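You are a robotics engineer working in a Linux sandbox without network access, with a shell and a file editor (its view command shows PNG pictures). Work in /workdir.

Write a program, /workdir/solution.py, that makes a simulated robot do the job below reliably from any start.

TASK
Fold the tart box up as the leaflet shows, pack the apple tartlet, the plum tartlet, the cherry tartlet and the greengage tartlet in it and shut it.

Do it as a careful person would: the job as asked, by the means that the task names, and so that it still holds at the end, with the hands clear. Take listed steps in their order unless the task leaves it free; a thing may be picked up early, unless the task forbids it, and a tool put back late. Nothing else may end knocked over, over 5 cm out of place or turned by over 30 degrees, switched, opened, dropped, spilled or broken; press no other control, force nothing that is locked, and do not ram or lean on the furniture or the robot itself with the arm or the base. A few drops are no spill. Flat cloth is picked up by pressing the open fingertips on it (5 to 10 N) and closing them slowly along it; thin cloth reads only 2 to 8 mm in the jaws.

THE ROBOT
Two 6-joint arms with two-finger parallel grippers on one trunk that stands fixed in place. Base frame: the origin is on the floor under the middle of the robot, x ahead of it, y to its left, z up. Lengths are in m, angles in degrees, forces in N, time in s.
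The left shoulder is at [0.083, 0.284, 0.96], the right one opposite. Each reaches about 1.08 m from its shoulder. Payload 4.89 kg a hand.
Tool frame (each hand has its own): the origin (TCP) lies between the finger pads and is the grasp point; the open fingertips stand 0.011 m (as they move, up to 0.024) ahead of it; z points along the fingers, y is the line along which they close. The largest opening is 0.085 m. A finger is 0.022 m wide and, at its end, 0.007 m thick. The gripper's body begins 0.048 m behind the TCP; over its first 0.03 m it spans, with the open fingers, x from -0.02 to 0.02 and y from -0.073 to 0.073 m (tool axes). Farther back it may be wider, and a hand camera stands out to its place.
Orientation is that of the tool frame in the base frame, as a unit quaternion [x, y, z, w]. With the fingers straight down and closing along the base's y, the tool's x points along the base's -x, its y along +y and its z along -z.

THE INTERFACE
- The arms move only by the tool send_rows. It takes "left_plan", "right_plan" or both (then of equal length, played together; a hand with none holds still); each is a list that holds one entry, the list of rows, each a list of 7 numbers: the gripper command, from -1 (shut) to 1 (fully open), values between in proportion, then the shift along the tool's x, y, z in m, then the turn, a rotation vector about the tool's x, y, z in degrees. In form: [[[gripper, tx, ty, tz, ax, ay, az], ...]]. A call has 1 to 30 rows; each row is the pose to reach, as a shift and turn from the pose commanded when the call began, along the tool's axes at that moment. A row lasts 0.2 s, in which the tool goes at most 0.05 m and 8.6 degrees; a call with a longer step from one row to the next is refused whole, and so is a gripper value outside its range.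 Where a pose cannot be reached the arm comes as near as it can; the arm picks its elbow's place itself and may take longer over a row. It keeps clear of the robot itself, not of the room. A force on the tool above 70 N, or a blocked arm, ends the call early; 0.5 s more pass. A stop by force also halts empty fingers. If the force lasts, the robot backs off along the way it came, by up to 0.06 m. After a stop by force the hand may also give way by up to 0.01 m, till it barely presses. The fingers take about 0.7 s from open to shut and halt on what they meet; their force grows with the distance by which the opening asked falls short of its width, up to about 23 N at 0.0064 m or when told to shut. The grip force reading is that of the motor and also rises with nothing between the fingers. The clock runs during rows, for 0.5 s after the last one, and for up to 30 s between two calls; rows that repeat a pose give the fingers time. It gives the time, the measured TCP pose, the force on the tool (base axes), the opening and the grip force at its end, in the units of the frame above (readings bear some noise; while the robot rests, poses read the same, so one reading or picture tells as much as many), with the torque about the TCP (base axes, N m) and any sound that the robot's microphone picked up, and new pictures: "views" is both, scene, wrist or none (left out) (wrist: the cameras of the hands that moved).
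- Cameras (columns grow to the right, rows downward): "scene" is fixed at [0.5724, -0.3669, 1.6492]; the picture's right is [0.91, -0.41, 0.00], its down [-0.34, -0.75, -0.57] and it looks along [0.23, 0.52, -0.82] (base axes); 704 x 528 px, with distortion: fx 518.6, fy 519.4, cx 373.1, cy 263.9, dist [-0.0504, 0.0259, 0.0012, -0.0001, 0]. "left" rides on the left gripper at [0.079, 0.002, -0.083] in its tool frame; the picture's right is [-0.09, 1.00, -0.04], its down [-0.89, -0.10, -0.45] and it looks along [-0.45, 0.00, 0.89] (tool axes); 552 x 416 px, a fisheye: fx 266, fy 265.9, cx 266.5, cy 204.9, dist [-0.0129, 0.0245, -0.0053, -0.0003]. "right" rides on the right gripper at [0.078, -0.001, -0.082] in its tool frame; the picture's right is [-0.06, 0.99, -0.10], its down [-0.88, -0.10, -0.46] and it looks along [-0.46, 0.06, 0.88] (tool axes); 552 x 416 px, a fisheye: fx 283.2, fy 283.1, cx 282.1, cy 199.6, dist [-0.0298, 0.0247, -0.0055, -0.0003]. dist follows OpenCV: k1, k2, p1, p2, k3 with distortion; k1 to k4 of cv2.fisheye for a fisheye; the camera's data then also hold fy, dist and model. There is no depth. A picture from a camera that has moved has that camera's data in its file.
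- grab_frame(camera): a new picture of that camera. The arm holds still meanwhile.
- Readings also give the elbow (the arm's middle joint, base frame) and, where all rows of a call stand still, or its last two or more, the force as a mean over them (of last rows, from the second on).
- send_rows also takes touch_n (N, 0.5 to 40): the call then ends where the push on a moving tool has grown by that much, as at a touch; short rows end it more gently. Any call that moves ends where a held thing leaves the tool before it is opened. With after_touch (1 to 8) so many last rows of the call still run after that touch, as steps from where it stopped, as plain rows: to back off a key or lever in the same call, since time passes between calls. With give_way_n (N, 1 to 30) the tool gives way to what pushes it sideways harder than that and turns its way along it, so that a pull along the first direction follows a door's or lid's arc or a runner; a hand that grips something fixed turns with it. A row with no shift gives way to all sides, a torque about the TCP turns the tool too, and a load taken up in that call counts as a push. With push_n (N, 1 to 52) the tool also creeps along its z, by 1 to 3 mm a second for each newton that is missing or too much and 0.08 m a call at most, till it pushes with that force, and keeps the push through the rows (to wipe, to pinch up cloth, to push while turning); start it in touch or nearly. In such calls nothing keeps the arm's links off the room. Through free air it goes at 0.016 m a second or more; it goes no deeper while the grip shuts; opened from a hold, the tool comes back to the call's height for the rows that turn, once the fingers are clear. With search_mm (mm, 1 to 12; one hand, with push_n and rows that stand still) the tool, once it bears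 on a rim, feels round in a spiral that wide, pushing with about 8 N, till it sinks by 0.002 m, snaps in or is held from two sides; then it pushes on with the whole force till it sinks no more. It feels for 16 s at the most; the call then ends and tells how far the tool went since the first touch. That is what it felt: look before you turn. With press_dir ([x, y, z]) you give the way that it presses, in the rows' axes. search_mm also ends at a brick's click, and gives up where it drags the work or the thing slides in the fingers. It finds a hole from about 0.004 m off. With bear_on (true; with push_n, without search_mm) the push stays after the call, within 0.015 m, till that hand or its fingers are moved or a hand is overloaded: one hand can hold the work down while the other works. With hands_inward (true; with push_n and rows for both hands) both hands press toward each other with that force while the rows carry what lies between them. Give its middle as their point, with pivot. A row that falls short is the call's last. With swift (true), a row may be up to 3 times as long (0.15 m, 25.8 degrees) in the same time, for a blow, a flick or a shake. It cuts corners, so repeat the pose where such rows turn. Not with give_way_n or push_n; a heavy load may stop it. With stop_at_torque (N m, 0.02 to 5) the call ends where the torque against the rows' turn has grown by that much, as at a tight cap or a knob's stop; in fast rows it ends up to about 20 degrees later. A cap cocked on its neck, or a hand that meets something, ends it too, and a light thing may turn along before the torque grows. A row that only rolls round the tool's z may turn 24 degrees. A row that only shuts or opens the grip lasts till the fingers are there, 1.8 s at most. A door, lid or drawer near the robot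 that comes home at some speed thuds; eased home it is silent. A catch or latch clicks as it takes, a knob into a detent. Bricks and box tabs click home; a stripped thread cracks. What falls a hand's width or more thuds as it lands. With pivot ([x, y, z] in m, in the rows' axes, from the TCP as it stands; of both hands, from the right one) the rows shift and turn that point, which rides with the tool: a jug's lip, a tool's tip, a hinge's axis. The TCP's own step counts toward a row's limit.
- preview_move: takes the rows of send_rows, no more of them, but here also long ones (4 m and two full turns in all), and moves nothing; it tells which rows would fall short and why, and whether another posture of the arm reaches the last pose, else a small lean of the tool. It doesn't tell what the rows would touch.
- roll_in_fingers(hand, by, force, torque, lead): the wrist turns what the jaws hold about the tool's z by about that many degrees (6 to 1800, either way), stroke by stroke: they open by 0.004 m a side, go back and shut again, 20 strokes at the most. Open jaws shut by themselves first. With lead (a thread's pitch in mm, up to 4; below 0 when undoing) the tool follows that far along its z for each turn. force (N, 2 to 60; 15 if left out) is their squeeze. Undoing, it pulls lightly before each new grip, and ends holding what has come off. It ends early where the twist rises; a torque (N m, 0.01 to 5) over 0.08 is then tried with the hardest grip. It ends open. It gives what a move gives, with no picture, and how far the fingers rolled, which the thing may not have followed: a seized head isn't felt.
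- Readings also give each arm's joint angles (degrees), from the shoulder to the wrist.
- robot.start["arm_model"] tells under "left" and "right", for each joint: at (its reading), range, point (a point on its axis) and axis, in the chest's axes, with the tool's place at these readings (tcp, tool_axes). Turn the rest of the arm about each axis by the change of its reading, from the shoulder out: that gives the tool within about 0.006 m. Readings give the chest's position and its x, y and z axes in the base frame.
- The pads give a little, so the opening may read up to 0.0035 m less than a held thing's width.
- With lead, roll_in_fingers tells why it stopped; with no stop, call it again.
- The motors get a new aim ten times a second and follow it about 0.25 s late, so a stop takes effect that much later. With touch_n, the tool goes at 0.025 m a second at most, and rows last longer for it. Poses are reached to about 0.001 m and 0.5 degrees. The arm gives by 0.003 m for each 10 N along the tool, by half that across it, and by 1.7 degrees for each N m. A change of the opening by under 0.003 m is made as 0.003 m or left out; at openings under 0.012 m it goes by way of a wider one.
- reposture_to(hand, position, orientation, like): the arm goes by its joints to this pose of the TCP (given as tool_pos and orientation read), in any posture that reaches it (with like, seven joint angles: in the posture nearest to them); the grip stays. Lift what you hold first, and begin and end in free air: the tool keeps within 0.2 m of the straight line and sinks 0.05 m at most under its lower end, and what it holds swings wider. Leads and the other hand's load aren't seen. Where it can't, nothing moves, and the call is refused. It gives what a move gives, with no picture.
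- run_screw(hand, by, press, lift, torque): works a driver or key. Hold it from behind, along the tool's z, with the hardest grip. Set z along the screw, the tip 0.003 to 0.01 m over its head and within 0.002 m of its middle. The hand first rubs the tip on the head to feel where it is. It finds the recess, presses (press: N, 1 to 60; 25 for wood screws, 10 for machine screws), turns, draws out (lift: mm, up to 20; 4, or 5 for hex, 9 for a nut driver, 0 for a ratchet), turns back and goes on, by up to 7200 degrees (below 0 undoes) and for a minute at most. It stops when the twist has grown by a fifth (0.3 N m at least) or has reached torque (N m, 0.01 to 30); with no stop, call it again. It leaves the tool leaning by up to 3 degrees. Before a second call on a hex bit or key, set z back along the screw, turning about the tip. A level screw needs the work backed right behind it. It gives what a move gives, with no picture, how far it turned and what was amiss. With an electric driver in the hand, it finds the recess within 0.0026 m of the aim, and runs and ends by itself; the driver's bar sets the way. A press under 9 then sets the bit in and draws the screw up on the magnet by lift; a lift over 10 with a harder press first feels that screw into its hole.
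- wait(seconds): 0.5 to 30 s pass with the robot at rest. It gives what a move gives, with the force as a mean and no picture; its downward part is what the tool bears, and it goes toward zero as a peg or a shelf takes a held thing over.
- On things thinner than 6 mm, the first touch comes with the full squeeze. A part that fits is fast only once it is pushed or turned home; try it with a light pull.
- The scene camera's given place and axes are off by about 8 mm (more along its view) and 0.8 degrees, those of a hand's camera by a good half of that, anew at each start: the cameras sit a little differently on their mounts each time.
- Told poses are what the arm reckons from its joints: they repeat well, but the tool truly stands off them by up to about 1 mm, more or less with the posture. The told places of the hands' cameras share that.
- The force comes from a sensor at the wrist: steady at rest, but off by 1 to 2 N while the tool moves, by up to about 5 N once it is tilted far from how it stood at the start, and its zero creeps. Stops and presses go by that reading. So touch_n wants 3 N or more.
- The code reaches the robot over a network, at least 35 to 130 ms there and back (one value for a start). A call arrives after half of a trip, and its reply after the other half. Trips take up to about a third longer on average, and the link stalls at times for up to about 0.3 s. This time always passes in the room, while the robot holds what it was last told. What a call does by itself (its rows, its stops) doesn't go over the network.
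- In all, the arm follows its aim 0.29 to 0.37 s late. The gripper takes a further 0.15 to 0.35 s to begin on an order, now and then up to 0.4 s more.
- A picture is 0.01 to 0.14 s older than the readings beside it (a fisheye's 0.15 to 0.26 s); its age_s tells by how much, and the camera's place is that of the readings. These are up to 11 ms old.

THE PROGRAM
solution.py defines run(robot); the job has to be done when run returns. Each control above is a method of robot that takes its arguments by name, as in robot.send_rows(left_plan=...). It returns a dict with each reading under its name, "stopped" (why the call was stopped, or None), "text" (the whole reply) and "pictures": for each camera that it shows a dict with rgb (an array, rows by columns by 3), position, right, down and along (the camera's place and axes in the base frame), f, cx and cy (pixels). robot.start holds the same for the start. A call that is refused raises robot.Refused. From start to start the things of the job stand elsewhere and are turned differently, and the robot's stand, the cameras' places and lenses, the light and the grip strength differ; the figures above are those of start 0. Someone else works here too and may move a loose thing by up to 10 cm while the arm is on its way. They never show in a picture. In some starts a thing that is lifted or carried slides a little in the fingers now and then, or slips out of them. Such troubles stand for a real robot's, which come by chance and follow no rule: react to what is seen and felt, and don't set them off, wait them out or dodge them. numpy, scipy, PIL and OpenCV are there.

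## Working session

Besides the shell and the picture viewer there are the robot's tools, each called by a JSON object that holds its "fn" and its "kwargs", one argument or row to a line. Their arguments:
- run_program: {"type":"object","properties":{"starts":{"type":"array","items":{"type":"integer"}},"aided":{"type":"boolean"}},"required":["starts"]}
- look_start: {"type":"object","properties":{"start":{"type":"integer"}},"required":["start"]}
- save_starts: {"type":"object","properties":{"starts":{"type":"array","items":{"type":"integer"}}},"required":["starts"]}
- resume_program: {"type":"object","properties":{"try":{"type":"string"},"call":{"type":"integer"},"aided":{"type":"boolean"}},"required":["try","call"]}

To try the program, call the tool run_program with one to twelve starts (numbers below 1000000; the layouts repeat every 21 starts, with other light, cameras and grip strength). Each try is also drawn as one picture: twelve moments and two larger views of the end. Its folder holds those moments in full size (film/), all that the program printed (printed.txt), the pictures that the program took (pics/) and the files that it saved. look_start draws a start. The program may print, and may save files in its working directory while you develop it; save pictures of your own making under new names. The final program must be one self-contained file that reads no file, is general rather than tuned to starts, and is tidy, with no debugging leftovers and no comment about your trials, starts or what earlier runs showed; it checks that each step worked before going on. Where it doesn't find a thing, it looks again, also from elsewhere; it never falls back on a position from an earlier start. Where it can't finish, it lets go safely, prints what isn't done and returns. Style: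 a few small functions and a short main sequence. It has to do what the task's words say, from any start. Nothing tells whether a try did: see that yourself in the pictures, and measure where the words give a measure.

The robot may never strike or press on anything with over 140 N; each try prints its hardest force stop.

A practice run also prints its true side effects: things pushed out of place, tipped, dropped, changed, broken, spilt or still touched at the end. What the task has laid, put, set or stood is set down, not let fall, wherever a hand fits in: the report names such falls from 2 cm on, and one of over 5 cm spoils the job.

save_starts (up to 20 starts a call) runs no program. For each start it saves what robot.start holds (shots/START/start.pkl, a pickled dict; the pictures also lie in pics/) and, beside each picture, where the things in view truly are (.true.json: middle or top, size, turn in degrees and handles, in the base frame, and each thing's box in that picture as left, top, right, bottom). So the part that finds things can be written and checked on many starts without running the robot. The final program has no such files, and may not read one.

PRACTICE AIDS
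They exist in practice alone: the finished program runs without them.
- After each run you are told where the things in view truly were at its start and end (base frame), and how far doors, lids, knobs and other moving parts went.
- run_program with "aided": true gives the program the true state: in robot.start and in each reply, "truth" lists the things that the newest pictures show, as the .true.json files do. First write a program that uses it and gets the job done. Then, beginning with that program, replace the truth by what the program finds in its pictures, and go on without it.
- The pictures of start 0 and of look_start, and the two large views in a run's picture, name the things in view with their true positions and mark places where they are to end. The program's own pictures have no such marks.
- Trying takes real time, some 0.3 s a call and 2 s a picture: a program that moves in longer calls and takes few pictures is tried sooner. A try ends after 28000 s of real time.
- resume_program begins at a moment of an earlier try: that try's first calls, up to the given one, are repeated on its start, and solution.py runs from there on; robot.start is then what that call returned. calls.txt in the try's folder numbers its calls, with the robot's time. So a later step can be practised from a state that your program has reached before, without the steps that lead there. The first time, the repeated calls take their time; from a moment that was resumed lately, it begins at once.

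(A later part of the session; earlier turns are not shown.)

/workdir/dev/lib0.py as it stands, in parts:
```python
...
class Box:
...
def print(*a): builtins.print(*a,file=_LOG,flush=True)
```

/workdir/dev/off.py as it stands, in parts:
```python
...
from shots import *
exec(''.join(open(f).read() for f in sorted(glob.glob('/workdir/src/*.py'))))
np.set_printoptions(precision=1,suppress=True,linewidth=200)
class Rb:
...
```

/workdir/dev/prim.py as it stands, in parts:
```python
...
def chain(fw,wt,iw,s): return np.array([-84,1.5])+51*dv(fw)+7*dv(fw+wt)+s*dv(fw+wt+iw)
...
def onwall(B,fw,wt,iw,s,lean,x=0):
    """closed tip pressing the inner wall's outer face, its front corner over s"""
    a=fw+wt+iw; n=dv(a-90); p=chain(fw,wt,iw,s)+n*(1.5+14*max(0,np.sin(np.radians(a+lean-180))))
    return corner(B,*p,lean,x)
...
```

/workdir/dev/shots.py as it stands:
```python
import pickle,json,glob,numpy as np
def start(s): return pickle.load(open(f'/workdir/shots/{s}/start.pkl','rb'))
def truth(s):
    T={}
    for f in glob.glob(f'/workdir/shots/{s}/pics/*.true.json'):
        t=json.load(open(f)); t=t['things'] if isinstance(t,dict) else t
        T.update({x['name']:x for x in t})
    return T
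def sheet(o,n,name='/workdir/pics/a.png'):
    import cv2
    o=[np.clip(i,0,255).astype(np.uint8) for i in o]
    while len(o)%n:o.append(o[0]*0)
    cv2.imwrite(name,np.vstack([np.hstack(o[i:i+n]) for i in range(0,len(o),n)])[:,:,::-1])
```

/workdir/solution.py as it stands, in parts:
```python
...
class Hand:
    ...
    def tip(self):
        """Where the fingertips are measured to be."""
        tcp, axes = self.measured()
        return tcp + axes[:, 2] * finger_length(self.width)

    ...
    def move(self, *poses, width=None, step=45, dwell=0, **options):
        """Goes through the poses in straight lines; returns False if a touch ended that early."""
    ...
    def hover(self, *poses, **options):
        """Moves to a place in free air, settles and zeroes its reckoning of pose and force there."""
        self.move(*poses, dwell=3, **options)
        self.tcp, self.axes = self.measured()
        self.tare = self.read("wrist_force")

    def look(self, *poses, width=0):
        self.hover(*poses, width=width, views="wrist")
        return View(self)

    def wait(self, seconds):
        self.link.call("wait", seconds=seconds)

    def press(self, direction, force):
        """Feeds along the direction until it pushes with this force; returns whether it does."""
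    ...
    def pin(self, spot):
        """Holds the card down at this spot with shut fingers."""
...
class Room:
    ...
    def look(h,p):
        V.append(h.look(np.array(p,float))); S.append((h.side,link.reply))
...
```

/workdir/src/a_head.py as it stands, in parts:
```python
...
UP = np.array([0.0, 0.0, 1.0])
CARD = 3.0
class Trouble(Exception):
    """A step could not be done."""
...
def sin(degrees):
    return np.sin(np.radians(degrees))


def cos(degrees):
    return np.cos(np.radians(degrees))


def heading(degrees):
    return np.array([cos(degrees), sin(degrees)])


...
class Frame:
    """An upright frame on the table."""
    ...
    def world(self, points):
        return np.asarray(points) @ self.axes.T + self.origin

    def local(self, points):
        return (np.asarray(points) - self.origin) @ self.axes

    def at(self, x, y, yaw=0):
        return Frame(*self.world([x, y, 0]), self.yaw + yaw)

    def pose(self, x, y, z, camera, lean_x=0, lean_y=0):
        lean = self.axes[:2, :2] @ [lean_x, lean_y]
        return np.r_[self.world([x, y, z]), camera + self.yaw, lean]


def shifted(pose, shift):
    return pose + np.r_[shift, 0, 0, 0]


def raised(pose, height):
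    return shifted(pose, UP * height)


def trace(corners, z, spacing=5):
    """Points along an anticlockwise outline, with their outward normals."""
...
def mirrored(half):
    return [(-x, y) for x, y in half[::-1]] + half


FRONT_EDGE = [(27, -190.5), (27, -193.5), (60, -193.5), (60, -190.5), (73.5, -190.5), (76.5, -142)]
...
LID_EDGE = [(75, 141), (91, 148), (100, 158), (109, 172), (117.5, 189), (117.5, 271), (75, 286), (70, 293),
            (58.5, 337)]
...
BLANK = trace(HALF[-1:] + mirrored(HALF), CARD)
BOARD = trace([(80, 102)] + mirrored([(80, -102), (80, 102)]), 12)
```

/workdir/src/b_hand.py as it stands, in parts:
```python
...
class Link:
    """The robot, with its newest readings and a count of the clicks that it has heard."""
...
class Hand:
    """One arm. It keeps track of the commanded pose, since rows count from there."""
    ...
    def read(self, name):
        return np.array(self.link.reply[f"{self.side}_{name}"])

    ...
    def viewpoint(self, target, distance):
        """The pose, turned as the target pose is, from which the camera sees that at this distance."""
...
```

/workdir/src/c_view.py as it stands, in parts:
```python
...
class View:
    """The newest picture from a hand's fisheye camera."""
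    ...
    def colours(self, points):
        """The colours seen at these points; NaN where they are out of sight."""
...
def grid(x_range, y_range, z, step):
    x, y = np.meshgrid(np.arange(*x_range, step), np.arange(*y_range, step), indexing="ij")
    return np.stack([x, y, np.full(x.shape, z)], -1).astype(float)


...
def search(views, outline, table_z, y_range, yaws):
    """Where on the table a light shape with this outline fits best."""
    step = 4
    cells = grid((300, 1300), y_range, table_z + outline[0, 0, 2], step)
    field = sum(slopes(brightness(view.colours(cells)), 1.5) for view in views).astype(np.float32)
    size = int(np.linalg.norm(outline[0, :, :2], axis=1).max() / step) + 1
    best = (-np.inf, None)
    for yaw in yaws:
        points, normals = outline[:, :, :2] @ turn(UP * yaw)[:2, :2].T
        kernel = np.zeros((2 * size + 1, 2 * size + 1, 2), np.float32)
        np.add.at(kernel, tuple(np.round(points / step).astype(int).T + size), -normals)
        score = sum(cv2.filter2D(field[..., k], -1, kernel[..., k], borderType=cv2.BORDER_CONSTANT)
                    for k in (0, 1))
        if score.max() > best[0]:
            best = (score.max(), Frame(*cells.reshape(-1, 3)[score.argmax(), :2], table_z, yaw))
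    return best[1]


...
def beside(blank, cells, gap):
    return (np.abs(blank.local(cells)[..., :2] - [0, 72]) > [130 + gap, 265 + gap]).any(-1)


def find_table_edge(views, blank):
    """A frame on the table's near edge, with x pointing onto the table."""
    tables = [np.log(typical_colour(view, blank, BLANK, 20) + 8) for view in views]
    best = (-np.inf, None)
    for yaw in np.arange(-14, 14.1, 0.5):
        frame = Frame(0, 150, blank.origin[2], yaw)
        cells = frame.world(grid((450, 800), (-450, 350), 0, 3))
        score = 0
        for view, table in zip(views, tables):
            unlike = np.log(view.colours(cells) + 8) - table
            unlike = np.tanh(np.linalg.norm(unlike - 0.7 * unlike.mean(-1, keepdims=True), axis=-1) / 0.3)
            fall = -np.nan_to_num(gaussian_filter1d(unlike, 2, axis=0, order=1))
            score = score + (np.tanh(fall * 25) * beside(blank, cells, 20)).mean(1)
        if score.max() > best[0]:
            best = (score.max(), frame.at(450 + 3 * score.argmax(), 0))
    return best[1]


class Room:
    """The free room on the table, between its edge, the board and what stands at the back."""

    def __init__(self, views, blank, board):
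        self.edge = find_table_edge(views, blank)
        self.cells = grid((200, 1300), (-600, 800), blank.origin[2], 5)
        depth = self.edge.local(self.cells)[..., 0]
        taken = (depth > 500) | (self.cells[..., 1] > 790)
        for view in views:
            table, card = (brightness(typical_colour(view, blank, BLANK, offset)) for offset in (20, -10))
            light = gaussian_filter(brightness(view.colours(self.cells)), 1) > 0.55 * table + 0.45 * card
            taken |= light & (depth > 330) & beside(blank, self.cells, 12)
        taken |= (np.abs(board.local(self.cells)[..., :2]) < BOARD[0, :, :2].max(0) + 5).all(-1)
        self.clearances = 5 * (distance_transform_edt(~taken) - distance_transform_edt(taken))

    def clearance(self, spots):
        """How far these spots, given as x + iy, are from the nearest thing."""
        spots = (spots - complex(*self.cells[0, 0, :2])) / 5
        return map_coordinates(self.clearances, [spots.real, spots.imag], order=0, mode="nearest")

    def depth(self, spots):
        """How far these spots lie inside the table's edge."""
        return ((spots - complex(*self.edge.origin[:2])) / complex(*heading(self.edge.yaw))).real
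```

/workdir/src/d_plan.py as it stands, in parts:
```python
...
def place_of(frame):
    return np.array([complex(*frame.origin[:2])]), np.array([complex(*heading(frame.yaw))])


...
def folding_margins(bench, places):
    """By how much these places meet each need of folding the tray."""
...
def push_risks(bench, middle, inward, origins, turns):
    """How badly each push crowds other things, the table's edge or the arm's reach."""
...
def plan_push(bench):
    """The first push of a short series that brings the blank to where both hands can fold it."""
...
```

```bash
cd /workdir && python3 - <<'E'
p='/workdir/src/c_view.py'; s=open(p).read()
i=s.index('def find_table_edge'); j=s.index('class Room')
s=s[:i]+'''def find_table_edge(views, blank):
    """A frame on the table's near edge: the straight step in colour that all pictures agree on."""
    best = (-np.inf, None)
    for yaw in np.arange(-14, 14.1, 0.5):
        frame = Frame(0, 150, blank.origin[2], yaw)
        cells = frame.world(grid((450, 800), (-450, 450), 0, 3))
        score = 1
        for view in views:
            step = np.nan_to_num(gaussian_filter1d(np.log(view.colours(cells) + 8), 2, axis=0, order=1))
            step = (step - 0.6 * step.mean(-1, keepdims=True)) * beside(blank, cells, 20)[..., None]
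            stretches = np.linalg.norm(step.reshape(len(step), -1, 20, 3).mean(2), axis=-1)
            score = score * np.tanh(stretches * 30).mean(1)
        SC.append(score)
        if score.max() > best[0]:
            best = (score.max(), frame.at(450 + 3 * score.argmax(), 0))
    return best[1]


'''+s[j:]
open(p,'w').write(s)
E
cat > /tmp/t.py <<'E'
exec(open('/workdir/dev/off.py').read())
for s0 in range(21):
  out=''
  for s in (s0,s0+21):
    if s>39: continue
    st=start(s); b=truth(s)['tart box']; c=np.array(b['centre'])*1000; f=Frame(c[0],c[1],c[2]-1.5,b['yaw'])
    link=Link(Rb(st)); V=[View(Hand(link,h)) for h in('left','right')]; SC=[]
    e=find_table_edge(V,f); S=np.array(SC); k=np.unravel_index(S.argmax(),S.shape); m=S.max(); S[:,max(k[1]-14,0):k[1]+15]=0
    out+=f'{s:2d} x {e.origin[0]:.0f} yaw {e.yaw:5.1f} score {m:.2f} ratio {m/S.max():.1f} | '
  print(out)
E
python3 /tmp/t.py
```

```text
 0 x 654 yaw   1.0 score 0.60 ratio 3.1 | 21 x 648 yaw   0.5 score 0.40 ratio 3.9 | 
 1 x 558 yaw   2.0 score 0.32 ratio 2.7 | 22 x 561 yaw   2.0 score 0.31 ratio 2.1 | 
 2 x 626 yaw  -3.0 score 0.38 ratio 3.1 | 23 x 623 yaw  -3.5 score 0.40 ratio 2.8 | 
 3 x 603 yaw  -1.5 score 0.16 ratio 2.2 | 24 x 611 yaw  -3.5 score 0.16 ratio 1.6 | 
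 4 x 594 yaw  -2.0 score 0.61 ratio 3.6 | 25 x 588 yaw  -2.0 score 0.79 ratio 3.8 | 
 5 x 699 yaw   5.0 score 0.30 ratio 1.7 | 26 x 701 yaw   6.0 score 0.23 ratio 1.3 | 
 6 x 642 yaw   1.5 score 0.70 ratio 3.2 | 27 x 624 yaw   1.5 score 0.61 ratio 3.5 | 
 7 x 588 yaw   0.0 score 0.33 ratio 2.5 | 28 x 576 yaw   0.0 score 0.29 ratio 3.9 | 
 8 x 616 yaw  -5.0 score 0.24 ratio 1.9 | 29 x 616 yaw  -4.5 score 0.26 ratio 2.8 | 
 9 x 617 yaw   2.5 score 0.43 ratio 2.5 | 30 x 627 yaw   2.0 score 0.26 ratio 2.2 | 
10 x 596 yaw   2.5 score 0.31 ratio 1.2 | 31 x 603 yaw   1.0 score 0.28 ratio 1.3 | 
11 x 594 yaw   0.5 score 0.47 ratio 3.7 | 32 x 594 yaw   1.5 score 0.51 ratio 3.2 | 
12 x 567 yaw  -2.0 score 0.19 ratio 1.7 | 33 x 524 yaw   7.0 score 0.12 ratio 1.4 | 
13 x 556 yaw   4.5 score 0.46 ratio 5.2 | 34 x 554 yaw   4.0 score 0.89 ratio 4.7 | 
14 x 576 yaw  -5.5 score 0.28 ratio 2.5 | 35 x 565 yaw  -5.0 score 0.54 ratio 4.1 | 
15 x 594 yaw   6.0 score 0.24 ratio 5.9 | 36 x 576 yaw   5.5 score 0.33 ratio 2.2 | 
16 x 602 yaw   6.5 score 0.30 ratio 2.0 | 37 x 600 yaw   5.5 score 0.30 ratio 3.3 | 
17 x 529 yaw   8.0 score 0.16 ratio 2.2 | 38 x 563 yaw   4.0 score 0.19 ratio 2.5 | 
18 x 573 yaw   6.0 score 0.29 ratio 2.2 | 39 x 573 yaw   6.0 score 0.27 ratio 3.4 | 
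19 x 551 yaw   3.5 score 0.52 ratio 3.0 | 
20 x 567 yaw   0.0 score 0.33 ratio 5.5 | 
```

```bash
cd /workdir && cat > /tmp/t2.py <<'E'
exec(open('/workdir/dev/off.py').read())
o=[]
for s in (12,33,17,10):
    st=start(s); link=Link(Rb(st))
    for c in ('left','right'):
        G=grid((400,900),(-550,850),740,1.6)
        o.append(np.nan_to_num(View(Hand(link,c)).colours(G))[::-1,::-1]*1.6)
sheet(o,2)
E
python3 /tmp/t2.py
```

```text
(no output)
```

View /workdir/pics/a.png

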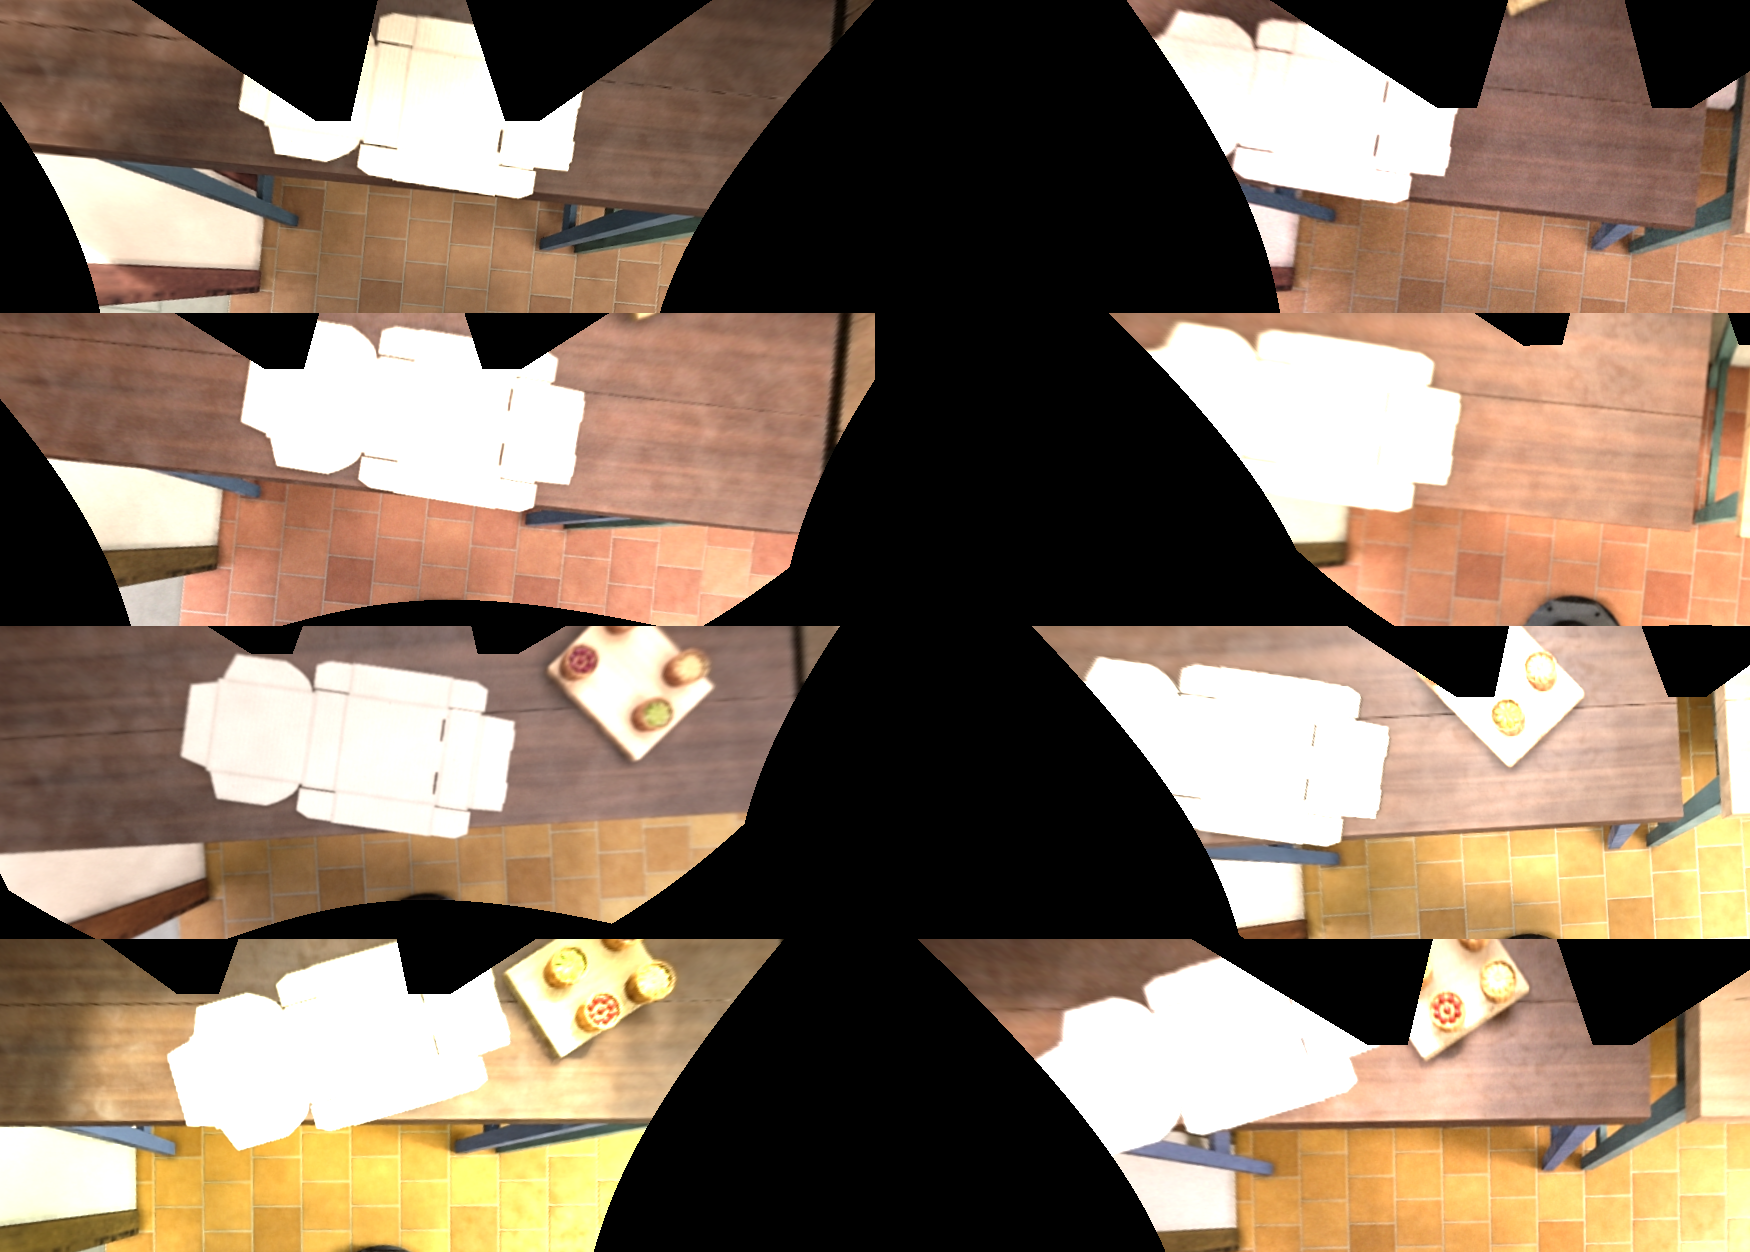

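```bash
cd /workdir && python3 - <<'E'
p='/workdir/src/c_view.py'; s=open(p).read()
i=s.index('            step = np.nan_to_num(gaussian_filter1d(np.log(view'); j=s.index('        SC.append')
s=s[:i]+'''            step = gaussian_filter1d(np.log(view.colours(cells) + 8), 1.5, axis=0, order=1)
            seen = np.isfinite(step) & beside(blank, cells, 12)[..., None]
            step = np.where(seen, step - 0.6 * step.mean(-1, keepdims=True), 0)
            step /= np.sqrt((step ** 2).sum(-1, keepdims=True) + 0.02 ** 2)
            score = score * np.linalg.norm(step.sum(1) / (seen.sum(1) + 40), axis=-1)
'''+s[j:]
open(p,'w').write(s)
E
python3 /tmp/t.py
```

```text
 0 x 657 yaw   0.5 score 0.53 ratio 6.1 | 21 x 654 yaw   1.5 score 0.49 ratio 4.1 | 
 1 x 561 yaw   2.0 score 0.56 ratio 3.7 | 22 x 564 yaw   1.5 score 0.37 ratio 3.5 | 
 2 x 629 yaw  -3.5 score 0.56 ratio 6.4 | 23 x 625 yaw  -4.0 score 0.60 ratio 6.7 | 
 3 x 606 yaw  -2.0 score 0.39 ratio 1.8 | 24 x 605 yaw  -3.0 score 0.36 ratio 2.9 | 
 4 x 594 yaw  -2.0 score 0.65 ratio 5.0 | 25 x 588 yaw  -2.0 score 0.49 ratio 3.8 | 
 5 x 702 yaw   5.0 score 0.62 ratio 4.1 | 26 x 710 yaw   6.0 score 0.53 ratio 5.2 | 
 6 x 642 yaw   1.5 score 0.69 ratio 3.3 | 27 x 642 yaw   2.0 score 0.62 ratio 3.9 | 
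 7 x 588 yaw   0.5 score 0.64 ratio 5.1 | 28 x 576 yaw   0.5 score 0.40 ratio 2.0 | 
 8 x 615 yaw  -5.5 score 0.46 ratio 2.2 | 29 x 622 yaw  -5.0 score 0.42 ratio 3.1 | 
 9 x 633 yaw   2.0 score 0.49 ratio 4.0 | 30 x 626 yaw   2.5 score 0.41 ratio 5.1 | 
10 x 612 yaw   0.5 score 0.60 ratio 3.4 | 31 x 597 yaw   1.5 score 0.41 ratio 3.7 | 
11 x 594 yaw   0.5 score 0.37 ratio 1.9 | 32 x 603 yaw   1.0 score 0.43 ratio 3.0 | 
12 x 600 yaw  -6.0 score 0.41 ratio 3.8 | 33 x 606 yaw  -6.0 score 0.35 ratio 1.4 | 
13 x 556 yaw   4.5 score 0.57 ratio 3.0 | 34 x 557 yaw   4.0 score 0.66 ratio 5.4 | 
14 x 579 yaw  -5.5 score 0.31 ratio 1.1 | 35 x 577 yaw  -5.0 score 0.61 ratio 3.0 | 
15 x 594 yaw   6.0 score 0.48 ratio 5.2 | 36 x 573 yaw   6.0 score 0.32 ratio 3.7 | 
16 x 606 yaw   6.0 score 0.54 ratio 2.2 | 37 x 600 yaw   5.5 score 0.55 ratio 1.7 | 
17 x 569 yaw   2.5 score 0.37 ratio 3.9 | 38 x 566 yaw   3.5 score 0.49 ratio 3.6 | 
18 x 573 yaw   6.0 score 0.54 ratio 2.1 | 39 x 576 yaw   6.0 score 0.48 ratio 4.1 | 
19 x 563 yaw   3.5 score 0.25 ratio 1.9 | 
20 x 576 yaw  -0.5 score 0.50 ratio 4.2 | 
```

```bash
cd /workdir && for v in "0.6 0.035" "0.75 0.025"; do set -- $v; sed -i -E "s/step - [0-9.]+ \* step.mean/step - $1 * step.mean/; s/keepdims=True\) \+ [0-9.]+ \*\* 2/keepdims=True) + $2 ** 2/" src/c_view.py; echo $v; python3 /tmp/t.py | tr '|' '\n' | awk 'NF>3{print $1":"$3"/"$9}' | tr '\n' ' '; echo; done
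```

```text
0.6 0.035
0:657/7.3 21:654/5.3 1:561/6.7 22:564/4.7 2:629/7.8 23:625/11.3 3:606/2.7 24:605/2.9 4:594/5.9 25:588/5.6 5:702/6.3 26:711/6.8 6:642/3.9 27:642/5.0 7:588/8.2 28:576/2.6 8:615/2.9 29:622/4.1 9:633/5.1 30:627/6.0 10:612/6.0 31:597/5.5 11:594/2.9 32:594/4.7 12:600/6.6 33:606/1.9 13:556/4.3 34:554/8.9 14:579/1.3 35:577/3.9 15:594/6.0 36:573/5.0 16:606/3.5 37:600/2.2 17:569/4.3 38:563/5.9 18:573/2.6 39:573/7.0 19:551/3.1 20:576/6.4 
0.75 0.025
0:657/6.2 21:654/5.6 1:561/7.4 22:552/5.0 2:629/7.1 23:625/8.3 3:606/2.9 24:608/2.6 4:594/5.8 25:591/5.5 5:702/4.9 26:710/5.3 6:642/4.1 27:642/5.1 7:588/9.0 28:573/3.2 8:615/3.9 29:622/4.1 9:633/4.9 30:627/4.9 10:612/5.3 31:597/5.0 11:597/2.9 32:594/5.6 12:600/4.7 33:606/2.5 13:556/5.6 34:557/9.2 14:579/1.5 35:577/4.0 15:594/5.4 36:573/3.8 16:606/3.4 37:600/2.4 17:569/3.8 38:563/7.6 18:573/2.9 39:573/6.1 19:563/2.9 20:576/5.5 
```

```bash
cd /workdir && sed -i -E "s/keepdims=True\) \+ [0-9.]+ \*\* 2/keepdims=True) + 0.03 ** 2/; /SC.append/d" src/c_view.py && cd /tmp && cat /workdir/dev/lib0.py /workdir/dev/prim.py > q.py && cat >> q.py <<'E'
B=Box(np.zeros(3),0)
for k in((48,2,20),(65,4,40),(85,6,60),(88,7,76),(88,7,92),(58,27,10),(75,35,18),(87,45,22),(87,65,25),(87,80,25),(52,30,70)):
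    p=onwall(B,*k,30,15,45)[0]*1000; builtins.print(k,np.round(p[1:]+7*np.array([np.cos(.2618),np.sin(.2618)]),1), 'top',chain(*k,0).round(), 'end',chain(*k,51).round())
E
python3 q.py
```

```text
(48, 2, 20) [-134.3   72.4] top [-123.   45.] end [-140.   93.]
(65, 4, 40) [-99.7  83.1] top [-108.   54.] end [-91. 102.]
(85, 6, 60) [-62.8  75.2] top [-88.  59.] end [-44.  84.]
(88, 7, 76) [-56.   67.1] top [-85.  59.] end [-35.  67.]
(88, 7, 92) [-54.6  62.5] top [-85.  59.] end [-35.  53.]
(58, 27, 10) [-110.5   81.7] top [-112.   52.] end [-107.  103.]
(75, 35, 18) [-77.5  81.9] top [-95.  57.] end [-63.  98.]
(87, 45, 22) [-55.7  72.1] top [-82.  58.] end [-36.  80.]
(87, 65, 25) [-50.8  61.7] top [-80.  56.] end [-30.  58.]
(87, 80, 25) [-48.9  55.5] top [-80.  54.] end [-30.  43.]
(52, 30, 70) [-90.6  64. ] top [-116.   49.] end [-71.  73.]
```

```bash
cd /workdir && python3 - <<'E'
p='/workdir/src/c_view.py'; s=open(p).read()
s=s.replace('''"""Where on the table a light shape with this outline fits best."""''','''"""Where on the table a light shape with this outline fits best: the score and the frame."""''')
s=s.replace('''table_z, yaw))
    return best[1]''','''table_z, yaw))
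    return best''')
open(p,'w').write(s)
p='/workdir/src/a_head.py'; s=open(p).read()
s=s.replace('''BOARD = trace(''','''FRONT = trace(mirrored(FRONT_EDGE), CARD)
LID = trace(LID_EDGE + mirrored(LID_EDGE)[:len(LID_EDGE)], CARD)
BOARD = trace(''')
open(p,'w').write(s)
E
cat > src/e_bench.py <<'E'
# ---------------------------------------------------------------- finding and placing the blank

class Bench:
    """The two hands, and what is known of the things on the table."""

    def __init__(self, robot):
        self.link = Link(robot)
        self.left, self.right = Hand(self.link, "left"), Hand(self.link, "right")
        self.box = self.board = self.room = None

    def locate(self, hand, outline, target, distance):
        """Finds the box anew by a part of its outline, from farther off if need be."""
        for farther in (0, 60, 120):
            view = hand.look(hand.viewpoint(target, distance + farther))
            box, share = fit([view], self.box, outline)
            if share < 0.7:
                _, y, z = self.box.origin
                _, guess = search([view], outline, z, (y - 450, y + 450), self.box.yaw + np.arange(-60, 61, 3))
                box, share = max((box, share), fit([view], guess, outline), key=lambda found: found[1])
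            if share > 0.45:
                self.box = box
                return view
        raise Trouble("the box cannot be made out")


def survey(bench):
    """Finds the blank, the table's height, the board and the free room."""
    left, right = bench.left, bench.right
    for height in (1050, 1150):
        views = [hand.look(np.array([x, y, height, 180, lean, 0.0]))
                 for hand, x, y in ((left, 700, 330), (right, 760, -240)) for lean in (8, -20)]
        _, blank = max((search(views, BLANK, z, (-400, 900), range(0, 360, 4)) for z in range(700, 781, 20)),
                       key=lambda found: found[0])
        blank, share = fit(views[1:2], blank, BLANK, spans=(20, 10))
        if share > 0.3:
            break
    else:
        raise Trouble("no blank is to be seen")
    right.move(np.array([560, -420, 1050, 180, 0, 0.0]))
    left.hover(blank.pose(0, 20, 40, 180 - blank.yaw))
    if left.move(raised(left.pose, -75), touch_n=4) or not left.press(-UP, 5):
        raise Trouble("the table is not where it seemed to be")
    blank.origin[2] = left.tip[2] - CARD
    bench.box, _ = fit(views, blank, BLANK, calibrate=True)
    _, board = search(views[2:], BOARD, blank.origin[2], (-650, blank.origin[1] - 100), range(0, 180, 5))
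    bench.board, _ = fit(views[2:], board, BOARD, spans=(10, 6))
    bench.room = Room(views, find_table_edge(views[::2], bench.box), bench.box, bench.board)


def push(hand, table_z, middle, inward, width, origins, turns):
    """Pushes the blank by an edge, with both fingers, through these places."""
    toward_robot = (turns[len(turns) // 2] * inward).real < 0
    lean = 15 * toward_robot

    def behind(index, gap, height):
        way = turns[index] * inward
        spot = origins[index] + turns[index] * middle - way * (11 * cos(lean) + gap)
        return np.array([spot.real, spot.imag, table_z + 11 * sin(lean) + height,
                         np.angle(way if toward_robot else -way, deg=True), lean * way.real, lean * way.imag])

    hand.hover(behind(0, 13, 100), behind(0, 13, 20), width=width)
    if hand.move(behind(0, 13, 0.5), touch_n=7):
        if hand.move(*(behind(index, 0, 0.5) for index in range(len(turns))), touch_n=15):
            hand.move(behind(-1, 5, 3))
    hand.move(raised(hand.pose, 80))


def hold_blank(bench, view):
    """Calibrates the cameras on the blank and pins it; returns whether it was still in its place."""
    left, right, box = bench.left, bench.right, bench.box
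    views = [view, left.look(left.viewpoint(box.pose(0, 200, 0, 90), 260)),
             right.look(right.viewpoint(box.pose(0, -100, 0, 270, 0, -12), 260)),
             right.look(right.viewpoint(box.pose(0, -45, 0, 180, 0, -30), 230))]
    box, _ = fit(views, box, BLANK, calibrate=True)
    right.hover(box.pose(0, -45, 50, 180, 0, -30))
    right.pin(box.pose(0, -45, CARD, 180, 0, -30))
    bench.box = box
    bench.locate(left, BLANK[:, BLANK[0, :, 1] > 0], box.pose(0, 150, 0, 90), 260)
    return np.linalg.norm(bench.box.origin - box.origin) < 12


def lay_out(bench):
    """Pushes the blank to where both hands can work on it, and holds it down there."""
    for _ in range(16):
        view = bench.locate(bench.left, BLANK, bench.box.pose(0, 70, 0, 180 - bench.box.yaw), 380)
        if folding_margins(bench, place_of(bench.box)).min() < 0:
            *contact, origins, turns = plan_push(bench)
            push(bench.left, bench.box.origin[2], *contact, origins, turns)
            bench.box = Frame(origins[-1].real, origins[-1].imag, bench.box.origin[2], np.angle(turns[-1], deg=True))
        elif hold_blank(bench, view):
            return
        else:
            bench.right.hover(raised(bench.right.pose, 100), np.array([560, -420, 1050, 180, 0, 0.0]))
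    raise Trouble("the blank could not be brought within reach of both hands")


E
cat > src/f_tray.py <<'E'
# ---------------------------------------------------------------- folding the tray
# A hinge is a frame on a crease, with x pointing along the flat panel.

def pry_up(hand, hinge, length, camera, angle, force):
    """Raises a flat panel by its edge, with the back of the shut fingers pressed against it."""
    outward, start = hinge.axes[:, 0], hinge.pose(length + 12, 0, 0, camera)
    for harder in (0, 5, 10):
        hand.hover(raised(start, 70), raised(start, 5), width=0)
        hand.move(raised(start, -2), dwell=2)
        if hand.force[2] < 1.5:
            hand.move(raised(start, -0.5 + harder / 5))
        hand.move(shifted(hand.pose, -11 * outward), step=4, dwell=2)
        hand.press(-outward, force + harder)
        crease = hinge.local(hand.tip)[0] - 7 - length
        x, _, z = hinge.local(hand.pose[:3])
        arc = []
        for a in range(0, angle + 1, 5):
            lean = min(12, a / 2)
            edge = (x - 7 - crease) * heading(a) + 7 * heading(-lean)
            arc.append(hinge.pose(crease + edge[0], 0, edge[1], camera, lean))
        hand.move(*arc, dwell=5)
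        lifted = np.linalg.norm(hand.force) > 3
        hand.move(shifted(hand.pose, 30 * outward + 10 * UP))
        if lifted:
            return
    raise Trouble("a panel slips off the fingers")


def fold_over(hand, hinge, length, camera, angle):
    """Folds a raised panel well past the upright, since it springs back."""
    def behind(a):
        if a <= 90:
            x, z = length * cos(a) + 1.5 * sin(a) - 4 * np.clip((70 - a) / 30, 0, 1), max(length * sin(a) - 8, 2)
        else:
            x, z = (length - 8) * heading(a) + 1.5 * heading(a - 90)
        return hinge.pose(x + 7, 0, z + CARD / 2, camera, 10 * np.clip((90 - a) / 40, 0, 1))

    start = shifted(behind(15), 12 * hinge.axes[:, 0])
    hand.hover(raised(start, 40), start)
    hand.move(*map(behind, np.linspace(15, angle, angle // 8)), step=8, dwell=2)
    hand.wait(5 if angle < 160 else 10)
    folded = np.linalg.norm(hand.force) > 1
    hand.move(*map(behind, np.linspace(angle, angle * 0.55, 5)), raised(behind(angle * 0.55), 50))
    if not folded:
        raise Trouble("a panel was not folded over")


def fold_panel(hand, box, x, y, bearing, length, camera, angle):
    hinge = box.at(x, y, bearing)
    pry_up(hand, hinge, length, camera - bearing, 55, 19)
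    fold_over(hand, hinge, length, camera - bearing, angle)


def fold_sides(bench):
    for side in (1, -1):
        fold_panel(bench.left, bench.box, side * 79, 35, 90 - side * 90, 51, 90, 140)


def fold_ear(hand, box, side, end, lean):
    def behind(a):
        gap = 11 * abs(sin(a)) + 9 * abs(cos(a)) + CARD / 2
        return box.pose(side * (81 - 42 * sin(a) + gap * cos(a)), end * (80.7 + 42 * cos(a) + gap * sin(a)), 14,
                        end * 90, 0, end * lean)

    hand.hover(raised(behind(-15), 70), behind(-15), width=0)
    hand.move(*map(behind, np.linspace(-15, 145, 14)), dwell=2)
    hand.wait(5)
    NOTE("ear", hand, box)
    hand.move(*map(behind, np.linspace(145, 65, 5)), raised(behind(65), 70))


def fold_ears(bench):
    """Folds the back ears with the left hand, changes the hold, and folds the front ears with the right."""
    left, right = bench.left, bench.right
    for side in (1, -1):
        fold_ear(left, bench.box, side, 1, 5)
    left.move(bench.box.pose(0, 150, 130, 90, 0, 22))
    right.hover(raised(right.pose, 100), bench.box.pose(0, -150, 110, 180, 0, -20))
    bench.locate(left, LID, bench.box.pose(0, 230, 0, 90), 260)
    left.hover(bench.box.pose(0, 42, 90, 90, 0, 22))
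    left.pin(bench.box.pose(0, 42, CARD, 90, 0, 22))
    for side in (1, -1):
        fold_ear(right, bench.box, side, -1, 12)


def raise_front(bench):
    """Pries up the inner wall as a handle, and draws the front wall upright by it."""
    hand = bench.right
    bench.locate(hand, FRONT, bench.box.pose(0, -165, 0, 180, 0, -10), 200)
    box = bench.box
    for _ in range(3):
        pry_up(hand, box.at(0, -142, -90), 48.5, 270, 70, 12)
        hand.hover(box.pose(0, -162, 70, 180), width=70)
        hand.move(box.pose(0, -162, 6, 180))
        hand.move(*(box.pose(0, y, z, 180) for y, z in ((-150, 6), (-135, 16), (-122, 22))), step=4)
        hand.move(box.pose(0, -142, 22, 180), width=0, step=4, dwell=3)
        if hand.read("opening") > 0.001:
            break
        hand.move(raised(hand.pose, 60))
    else:
        raise Trouble("the inner wall could not be gripped")
    hand.move(*(box.pose(0, -84 - 51 * cos(a) - 7 * cos(45 + a / 2), 20 + 51 * sin(a) + 7 * sin(45 + a / 2), 180)
                for a in range(0, 96, 5)), dwell=10)
    hand.move(width=60, dwell=2)
    hand.move(box.pose(0, -110, 125, 180))


def edge_at(box, y, z, lean, x=0):
    """The pose that puts the leading edge of the shut fingertips, leaning along y, at this place."""
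    return box.pose(x, y + np.sign(lean) * 7 * cos(lean), z - 7 * abs(sin(lean)), 180, 0, lean)


def tuck_inner_wall(bench):
    """The right hand tips the inner wall in; the left rolls it down while the right backs the front wall."""
    left, right, box = bench.left, bench.right, bench.box
    right.hover(edge_at(box, -150, 120, -15, 45), edge_at(box, -140, 72, -15, 45), width=0)
    right.move(*(edge_at(box, y, z, -15, 45) for y, z in ((-134, 72), (-100, 83), (-63, 75), (-56, 67), (-55, 62))),
               step=10, dwell=2)
    NOTE("tipped", right, box)
    left.hover(raised(left.pose, 80), edge_at(box, -20, 90, 42))
    left.move(edge_at(box, -55, 80, 42))
    left.move(edge_at(box, -55, 62, 42), step=6)
    NOTE("taken", left, box)
    right.hover(shifted(right.pose, box.axes @ [0, -20, 30]), edge_at(box, -125, 75, -42), edge_at(box, -115, 42, -42))
    right.move(edge_at(box, -85.5, 42, -42), step=8)
    for y, z in ((-59, 50), (-60, 42), (-64, 29), (-70, 20), (-76, 14), (-80, 12), (-84, 10)):
        left.move(edge_at(box, y, z, 42), step=4, dwell=1)
        NOTE("roll", left, box)
    left.press(-UP, 20)


def press_tabs_home(bench):
    """Presses on the wall's top while the left hand keeps the tabs over their slots."""
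    left, right, box = bench.left, bench.right, bench.box
    right.move(edge_at(box, -100, 45, -42), step=5)
    right.hover(edge_at(box, -100, 80, -30), edge_at(box, -77, 80, -10))
    bench.box = box = box.at(0, box.local(left.tip)[1] + 73)
    NOTE("pinned", left, box)
    right.move(edge_at(box, -73, 60, -10), dwell=2)
    for force in (20, 40, 56):
        right.press(-UP, force)
        NOTE("latch", right, box)
    right.wait(3)
    right.move(raised(right.pose, 60))
    left.move(raised(left.pose, 12))
    left.hover(edge_at(box, -30, 30, 42), edge_at(box, -20, 110, 42))


def roll_inner_wall(bench):
    clicks = bench.link.clicks
    tuck_inner_wall(bench)
    press_tabs_home(bench)
    if bench.link.clicks < clicks + 2:
        raise Trouble("the tabs did not click home")


E
cat > dev/debug.py <<'E'

# ======== development harness
import pickle,sys,traceback,time
np.set_printoptions(precision=1,suppress=True,linewidth=200)
_LOG=open('log.txt','w'); _S={'n':N0,'views':[],'T':{}}
def LOG(*a): print(f"#{_S['n']} {_S['link'].reply['t']:.0f}s",*a,file=_LOG,flush=True)
def _truth(reply):
    t=reply.get('truth',[]); t=t['things'] if isinstance(t,dict) else t
    return {x['name'].replace('tart box ',''):x for x in t}
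def _angles(N): return ' '.join(''.join(w[0] for w in k.split()).upper()+'='+str(round(v['now'])) for k,v in sorted(N.items()) if 'now' in v and abs(v['now'])>1.5)
def _truebox(N):
    b=N.get('tart box')
    if not b: return
    P=[];Q=[]
    for n,q in {'right side':(79,0),'left side':(-79,0),'back wall':(0,84),'front wall':(0,-84),'lid':(0,135),'lid flap':(0,293),'inner wall':(0,-142),'wall top':(0,-135),'left lid wing':(-74.6,214.4),'right lid wing':(74.6,214.4)}.items():
        if n in N and abs(N[n]['pivot'][2]-b['centre'][2])<.0015: P.append(N[n]['pivot'][:2]);Q.append(q)
    if len(P)<2: return Frame(*np.array(b['centre'])*1000-[0,0,1.5],b['yaw'])
    P=np.array(P+[b['centre'][:2]])@[1000,1000j];Q=np.array(Q+[(0,0)])@[1,1j]
    r=np.sum((P-P.mean())*np.conj(Q-Q.mean())); r/=abs(r); o=P.mean()-r*Q.mean()
    return Frame(o.real,o.imag,b['centre'][2]*1000-1.5,np.angle(r,deg=True))
def _state(N,box):
    t=_truebox(N)
    return (f"true {box.local(t.origin)} {(t.yaw-box.yaw+180)%360-180:.1f} tilt {N['tart box']['tilt']} " if t and box else '')+_angles(N)
_call=Link.call
def call(s,control,**a):
    r=_call(s,control,**a); _S['n']+=1
    x=[l[:150] for l in r['text'].split('\n') if not l.startswith(('t:','left_','right_','chest','left joints','right joints'))]
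    if x: LOG('   >',x)
    return r
Link.call=call
def NOTE(tag,h,box,see=False):
    x=''
    if see and AIDED: x=_state(_truth(h.link.call('grab_frame',camera='scene' if see is True else see)),_S['bench'].box)
    LOG(tag,h.side[0],'cmd',box.local(h.pose[:3]),'meas',box.local(h.tip),'F',h.force@box.axes,'w',h.read('opening')*1000,x)
_view=View.__init__
def view(s,h):
    _view(s,h); b=_S['bench'].box; r=dict(h.link.reply); r['pictures']={h.side:s.picture}
    _S['views'].append((h.side,r,h.mount.copy(),b and (*b.origin,b.yaw),_S.get('step')))
View.__init__=view
_fit=fit
def fit(*a,**k):
    r=_fit(*a,**k); _S['share']=r[1]
    if k.get('calibrate'): LOG('calib',round(r[1],2),_S['bench'].left.mount,_S['bench'].right.mount)
    return r
_locate=Bench.locate
def locate(s,*a,**k):
    old=s.box; v=_locate(s,*a,**k)
    LOG('locate',s.box.origin,round(s.box.yaw,1),'moved',old.local(s.box.origin)[:2],round((s.box.yaw-old.yaw+180)%360-180,1),'share',round(_S['share'],2),_state(_truth(s.link.reply),s.box)); return v
Bench.locate=locate
_push=push
def push(h,z,m,i,w,O,T):
    b=_S['bench']; LOG('push',m,np.round(O[-1]),round(np.angle(T[-1],deg=True)),'risk',push_risks(b,np.array([m]),np.array([i]),O[None],T[None]),'margins now',folding_margins(b,place_of(b.box))[:,0]); _push(h,z,m,i,w,O,T)
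def run(robot):
    global AIDED
    AIDED='truth' in robot.start
    b=Bench(robot); _S.update(link=b.link,bench=b)
    if STATE:
        import base64,zlib
        d=pickle.loads(zlib.decompress(base64.b64decode(STATE)))
        b.box,b.board=Frame(*d['box']),Frame(*d['board']); b.room=Room.__new__(Room); b.room.edge=Frame(*d['edge'])
        b.room.cells=grid((200,1300),(-600,800),b.box.origin[2],5); b.room.clearances=d['clear'].astype(float)*3
        for h in(b.left,b.right): h.mount,h.tare,h.tcp,h.axes,h.width=d[h.side]
    try:
        for name in RUN:
            _S['step']=name
            if b.room:
                f=lambda q:(*q.origin,q.yaw)
                d=dict(n=_S['n'],box=f(b.box),board=f(b.board),edge=f(b.room.edge),clear=np.clip(b.room.clearances/3,-100,100).round().astype(np.int8))
                for h in(b.left,b.right): d[h.side]=(h.mount,h.tare,h.tcp,h.axes,h.width)
                pickle.dump(d,open(f'state_{name}.pkl','wb'))
            globals()[name](b)
            if name=='survey': LOG('edge',b.room.edge.origin,b.room.edge.yaw,'board',b.board.origin,round(b.board.yaw))
            LOG('== done',name,_state(_truth(b.link.call('grab_frame',camera='scene')),b.box) if AIDED else '')
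    except Exception as e:
        LOG('FAILED',name,repr(e),'' if isinstance(e,Trouble) else traceback.format_exc())
        for c in('scene','left','right'): LOG(_state(_truth(b.link.call('grab_frame',camera=c)),b.box))
    pickle.dump(_S['views'],open('views.pkl','wb'))
E
cat > dev/build.py <<'E'
"""build.py first last [run]  -> development solution.py"""
import sys,glob,pickle,zlib,base64
ALL='survey lay_out fold_sides fold_ears raise_front roll_inner_wall raise_back fold_lid_panels pack shut_lid'.split()
run=ALL[ALL.index(sys.argv[1]):ALL.index(sys.argv[2])+1]; state='';n=0
if len(sys.argv)>3:
    d=glob.glob(f'/workdir/runs/{sys.argv[3]}_*')[0]; raw=open(f'{d}/state_{run[0]}.pkl','rb').read(); n=pickle.loads(raw)['n']
    state=base64.b64encode(zlib.compress(raw)).decode(); print('resume',d.split('/')[-1],n)
s=''.join(open(f).read() for f in sorted(glob.glob('/workdir/src/*.py')))
open('/workdir/solution.py','w').write(s+f'RUN={run}\nSTATE="{state}"\nN0={n}\n'+open('/workdir/dev/debug.py').read())
compile(open('/workdir/solution.py').read(),'s','exec')
E
python3 - <<'E'
p='/workdir/src/c_view.py'; s=open(p).read()
s=s.replace('''    def __init__(self, views, blank, board):
        self.edge = find_table_edge(views, blank)''','''    def __init__(self, views, edge, blank, board):
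        self.edge = edge''')
open(p,'w').write(s)
p='/workdir/src/f_tray.py'; s=open(p).read()
s=s.replace('''        if hand.force[2] < 1.5:''','''        NOTE("down", hand, hinge)
        if hand.force[2] < 1.5:''').replace('''        crease = hinge''','''        NOTE("edge", hand, hinge)
        crease = hinge''').replace('''        lifted = np''','''        NOTE("lifted", hand, hinge)
        lifted = np''').replace('''    folded = np''','''    NOTE("over", hand, hinge)
    folded = np''')
open(p,'w').write(s)
E
python3 dev/build.py survey roll_inner_wall
```

```text
(no output)
```

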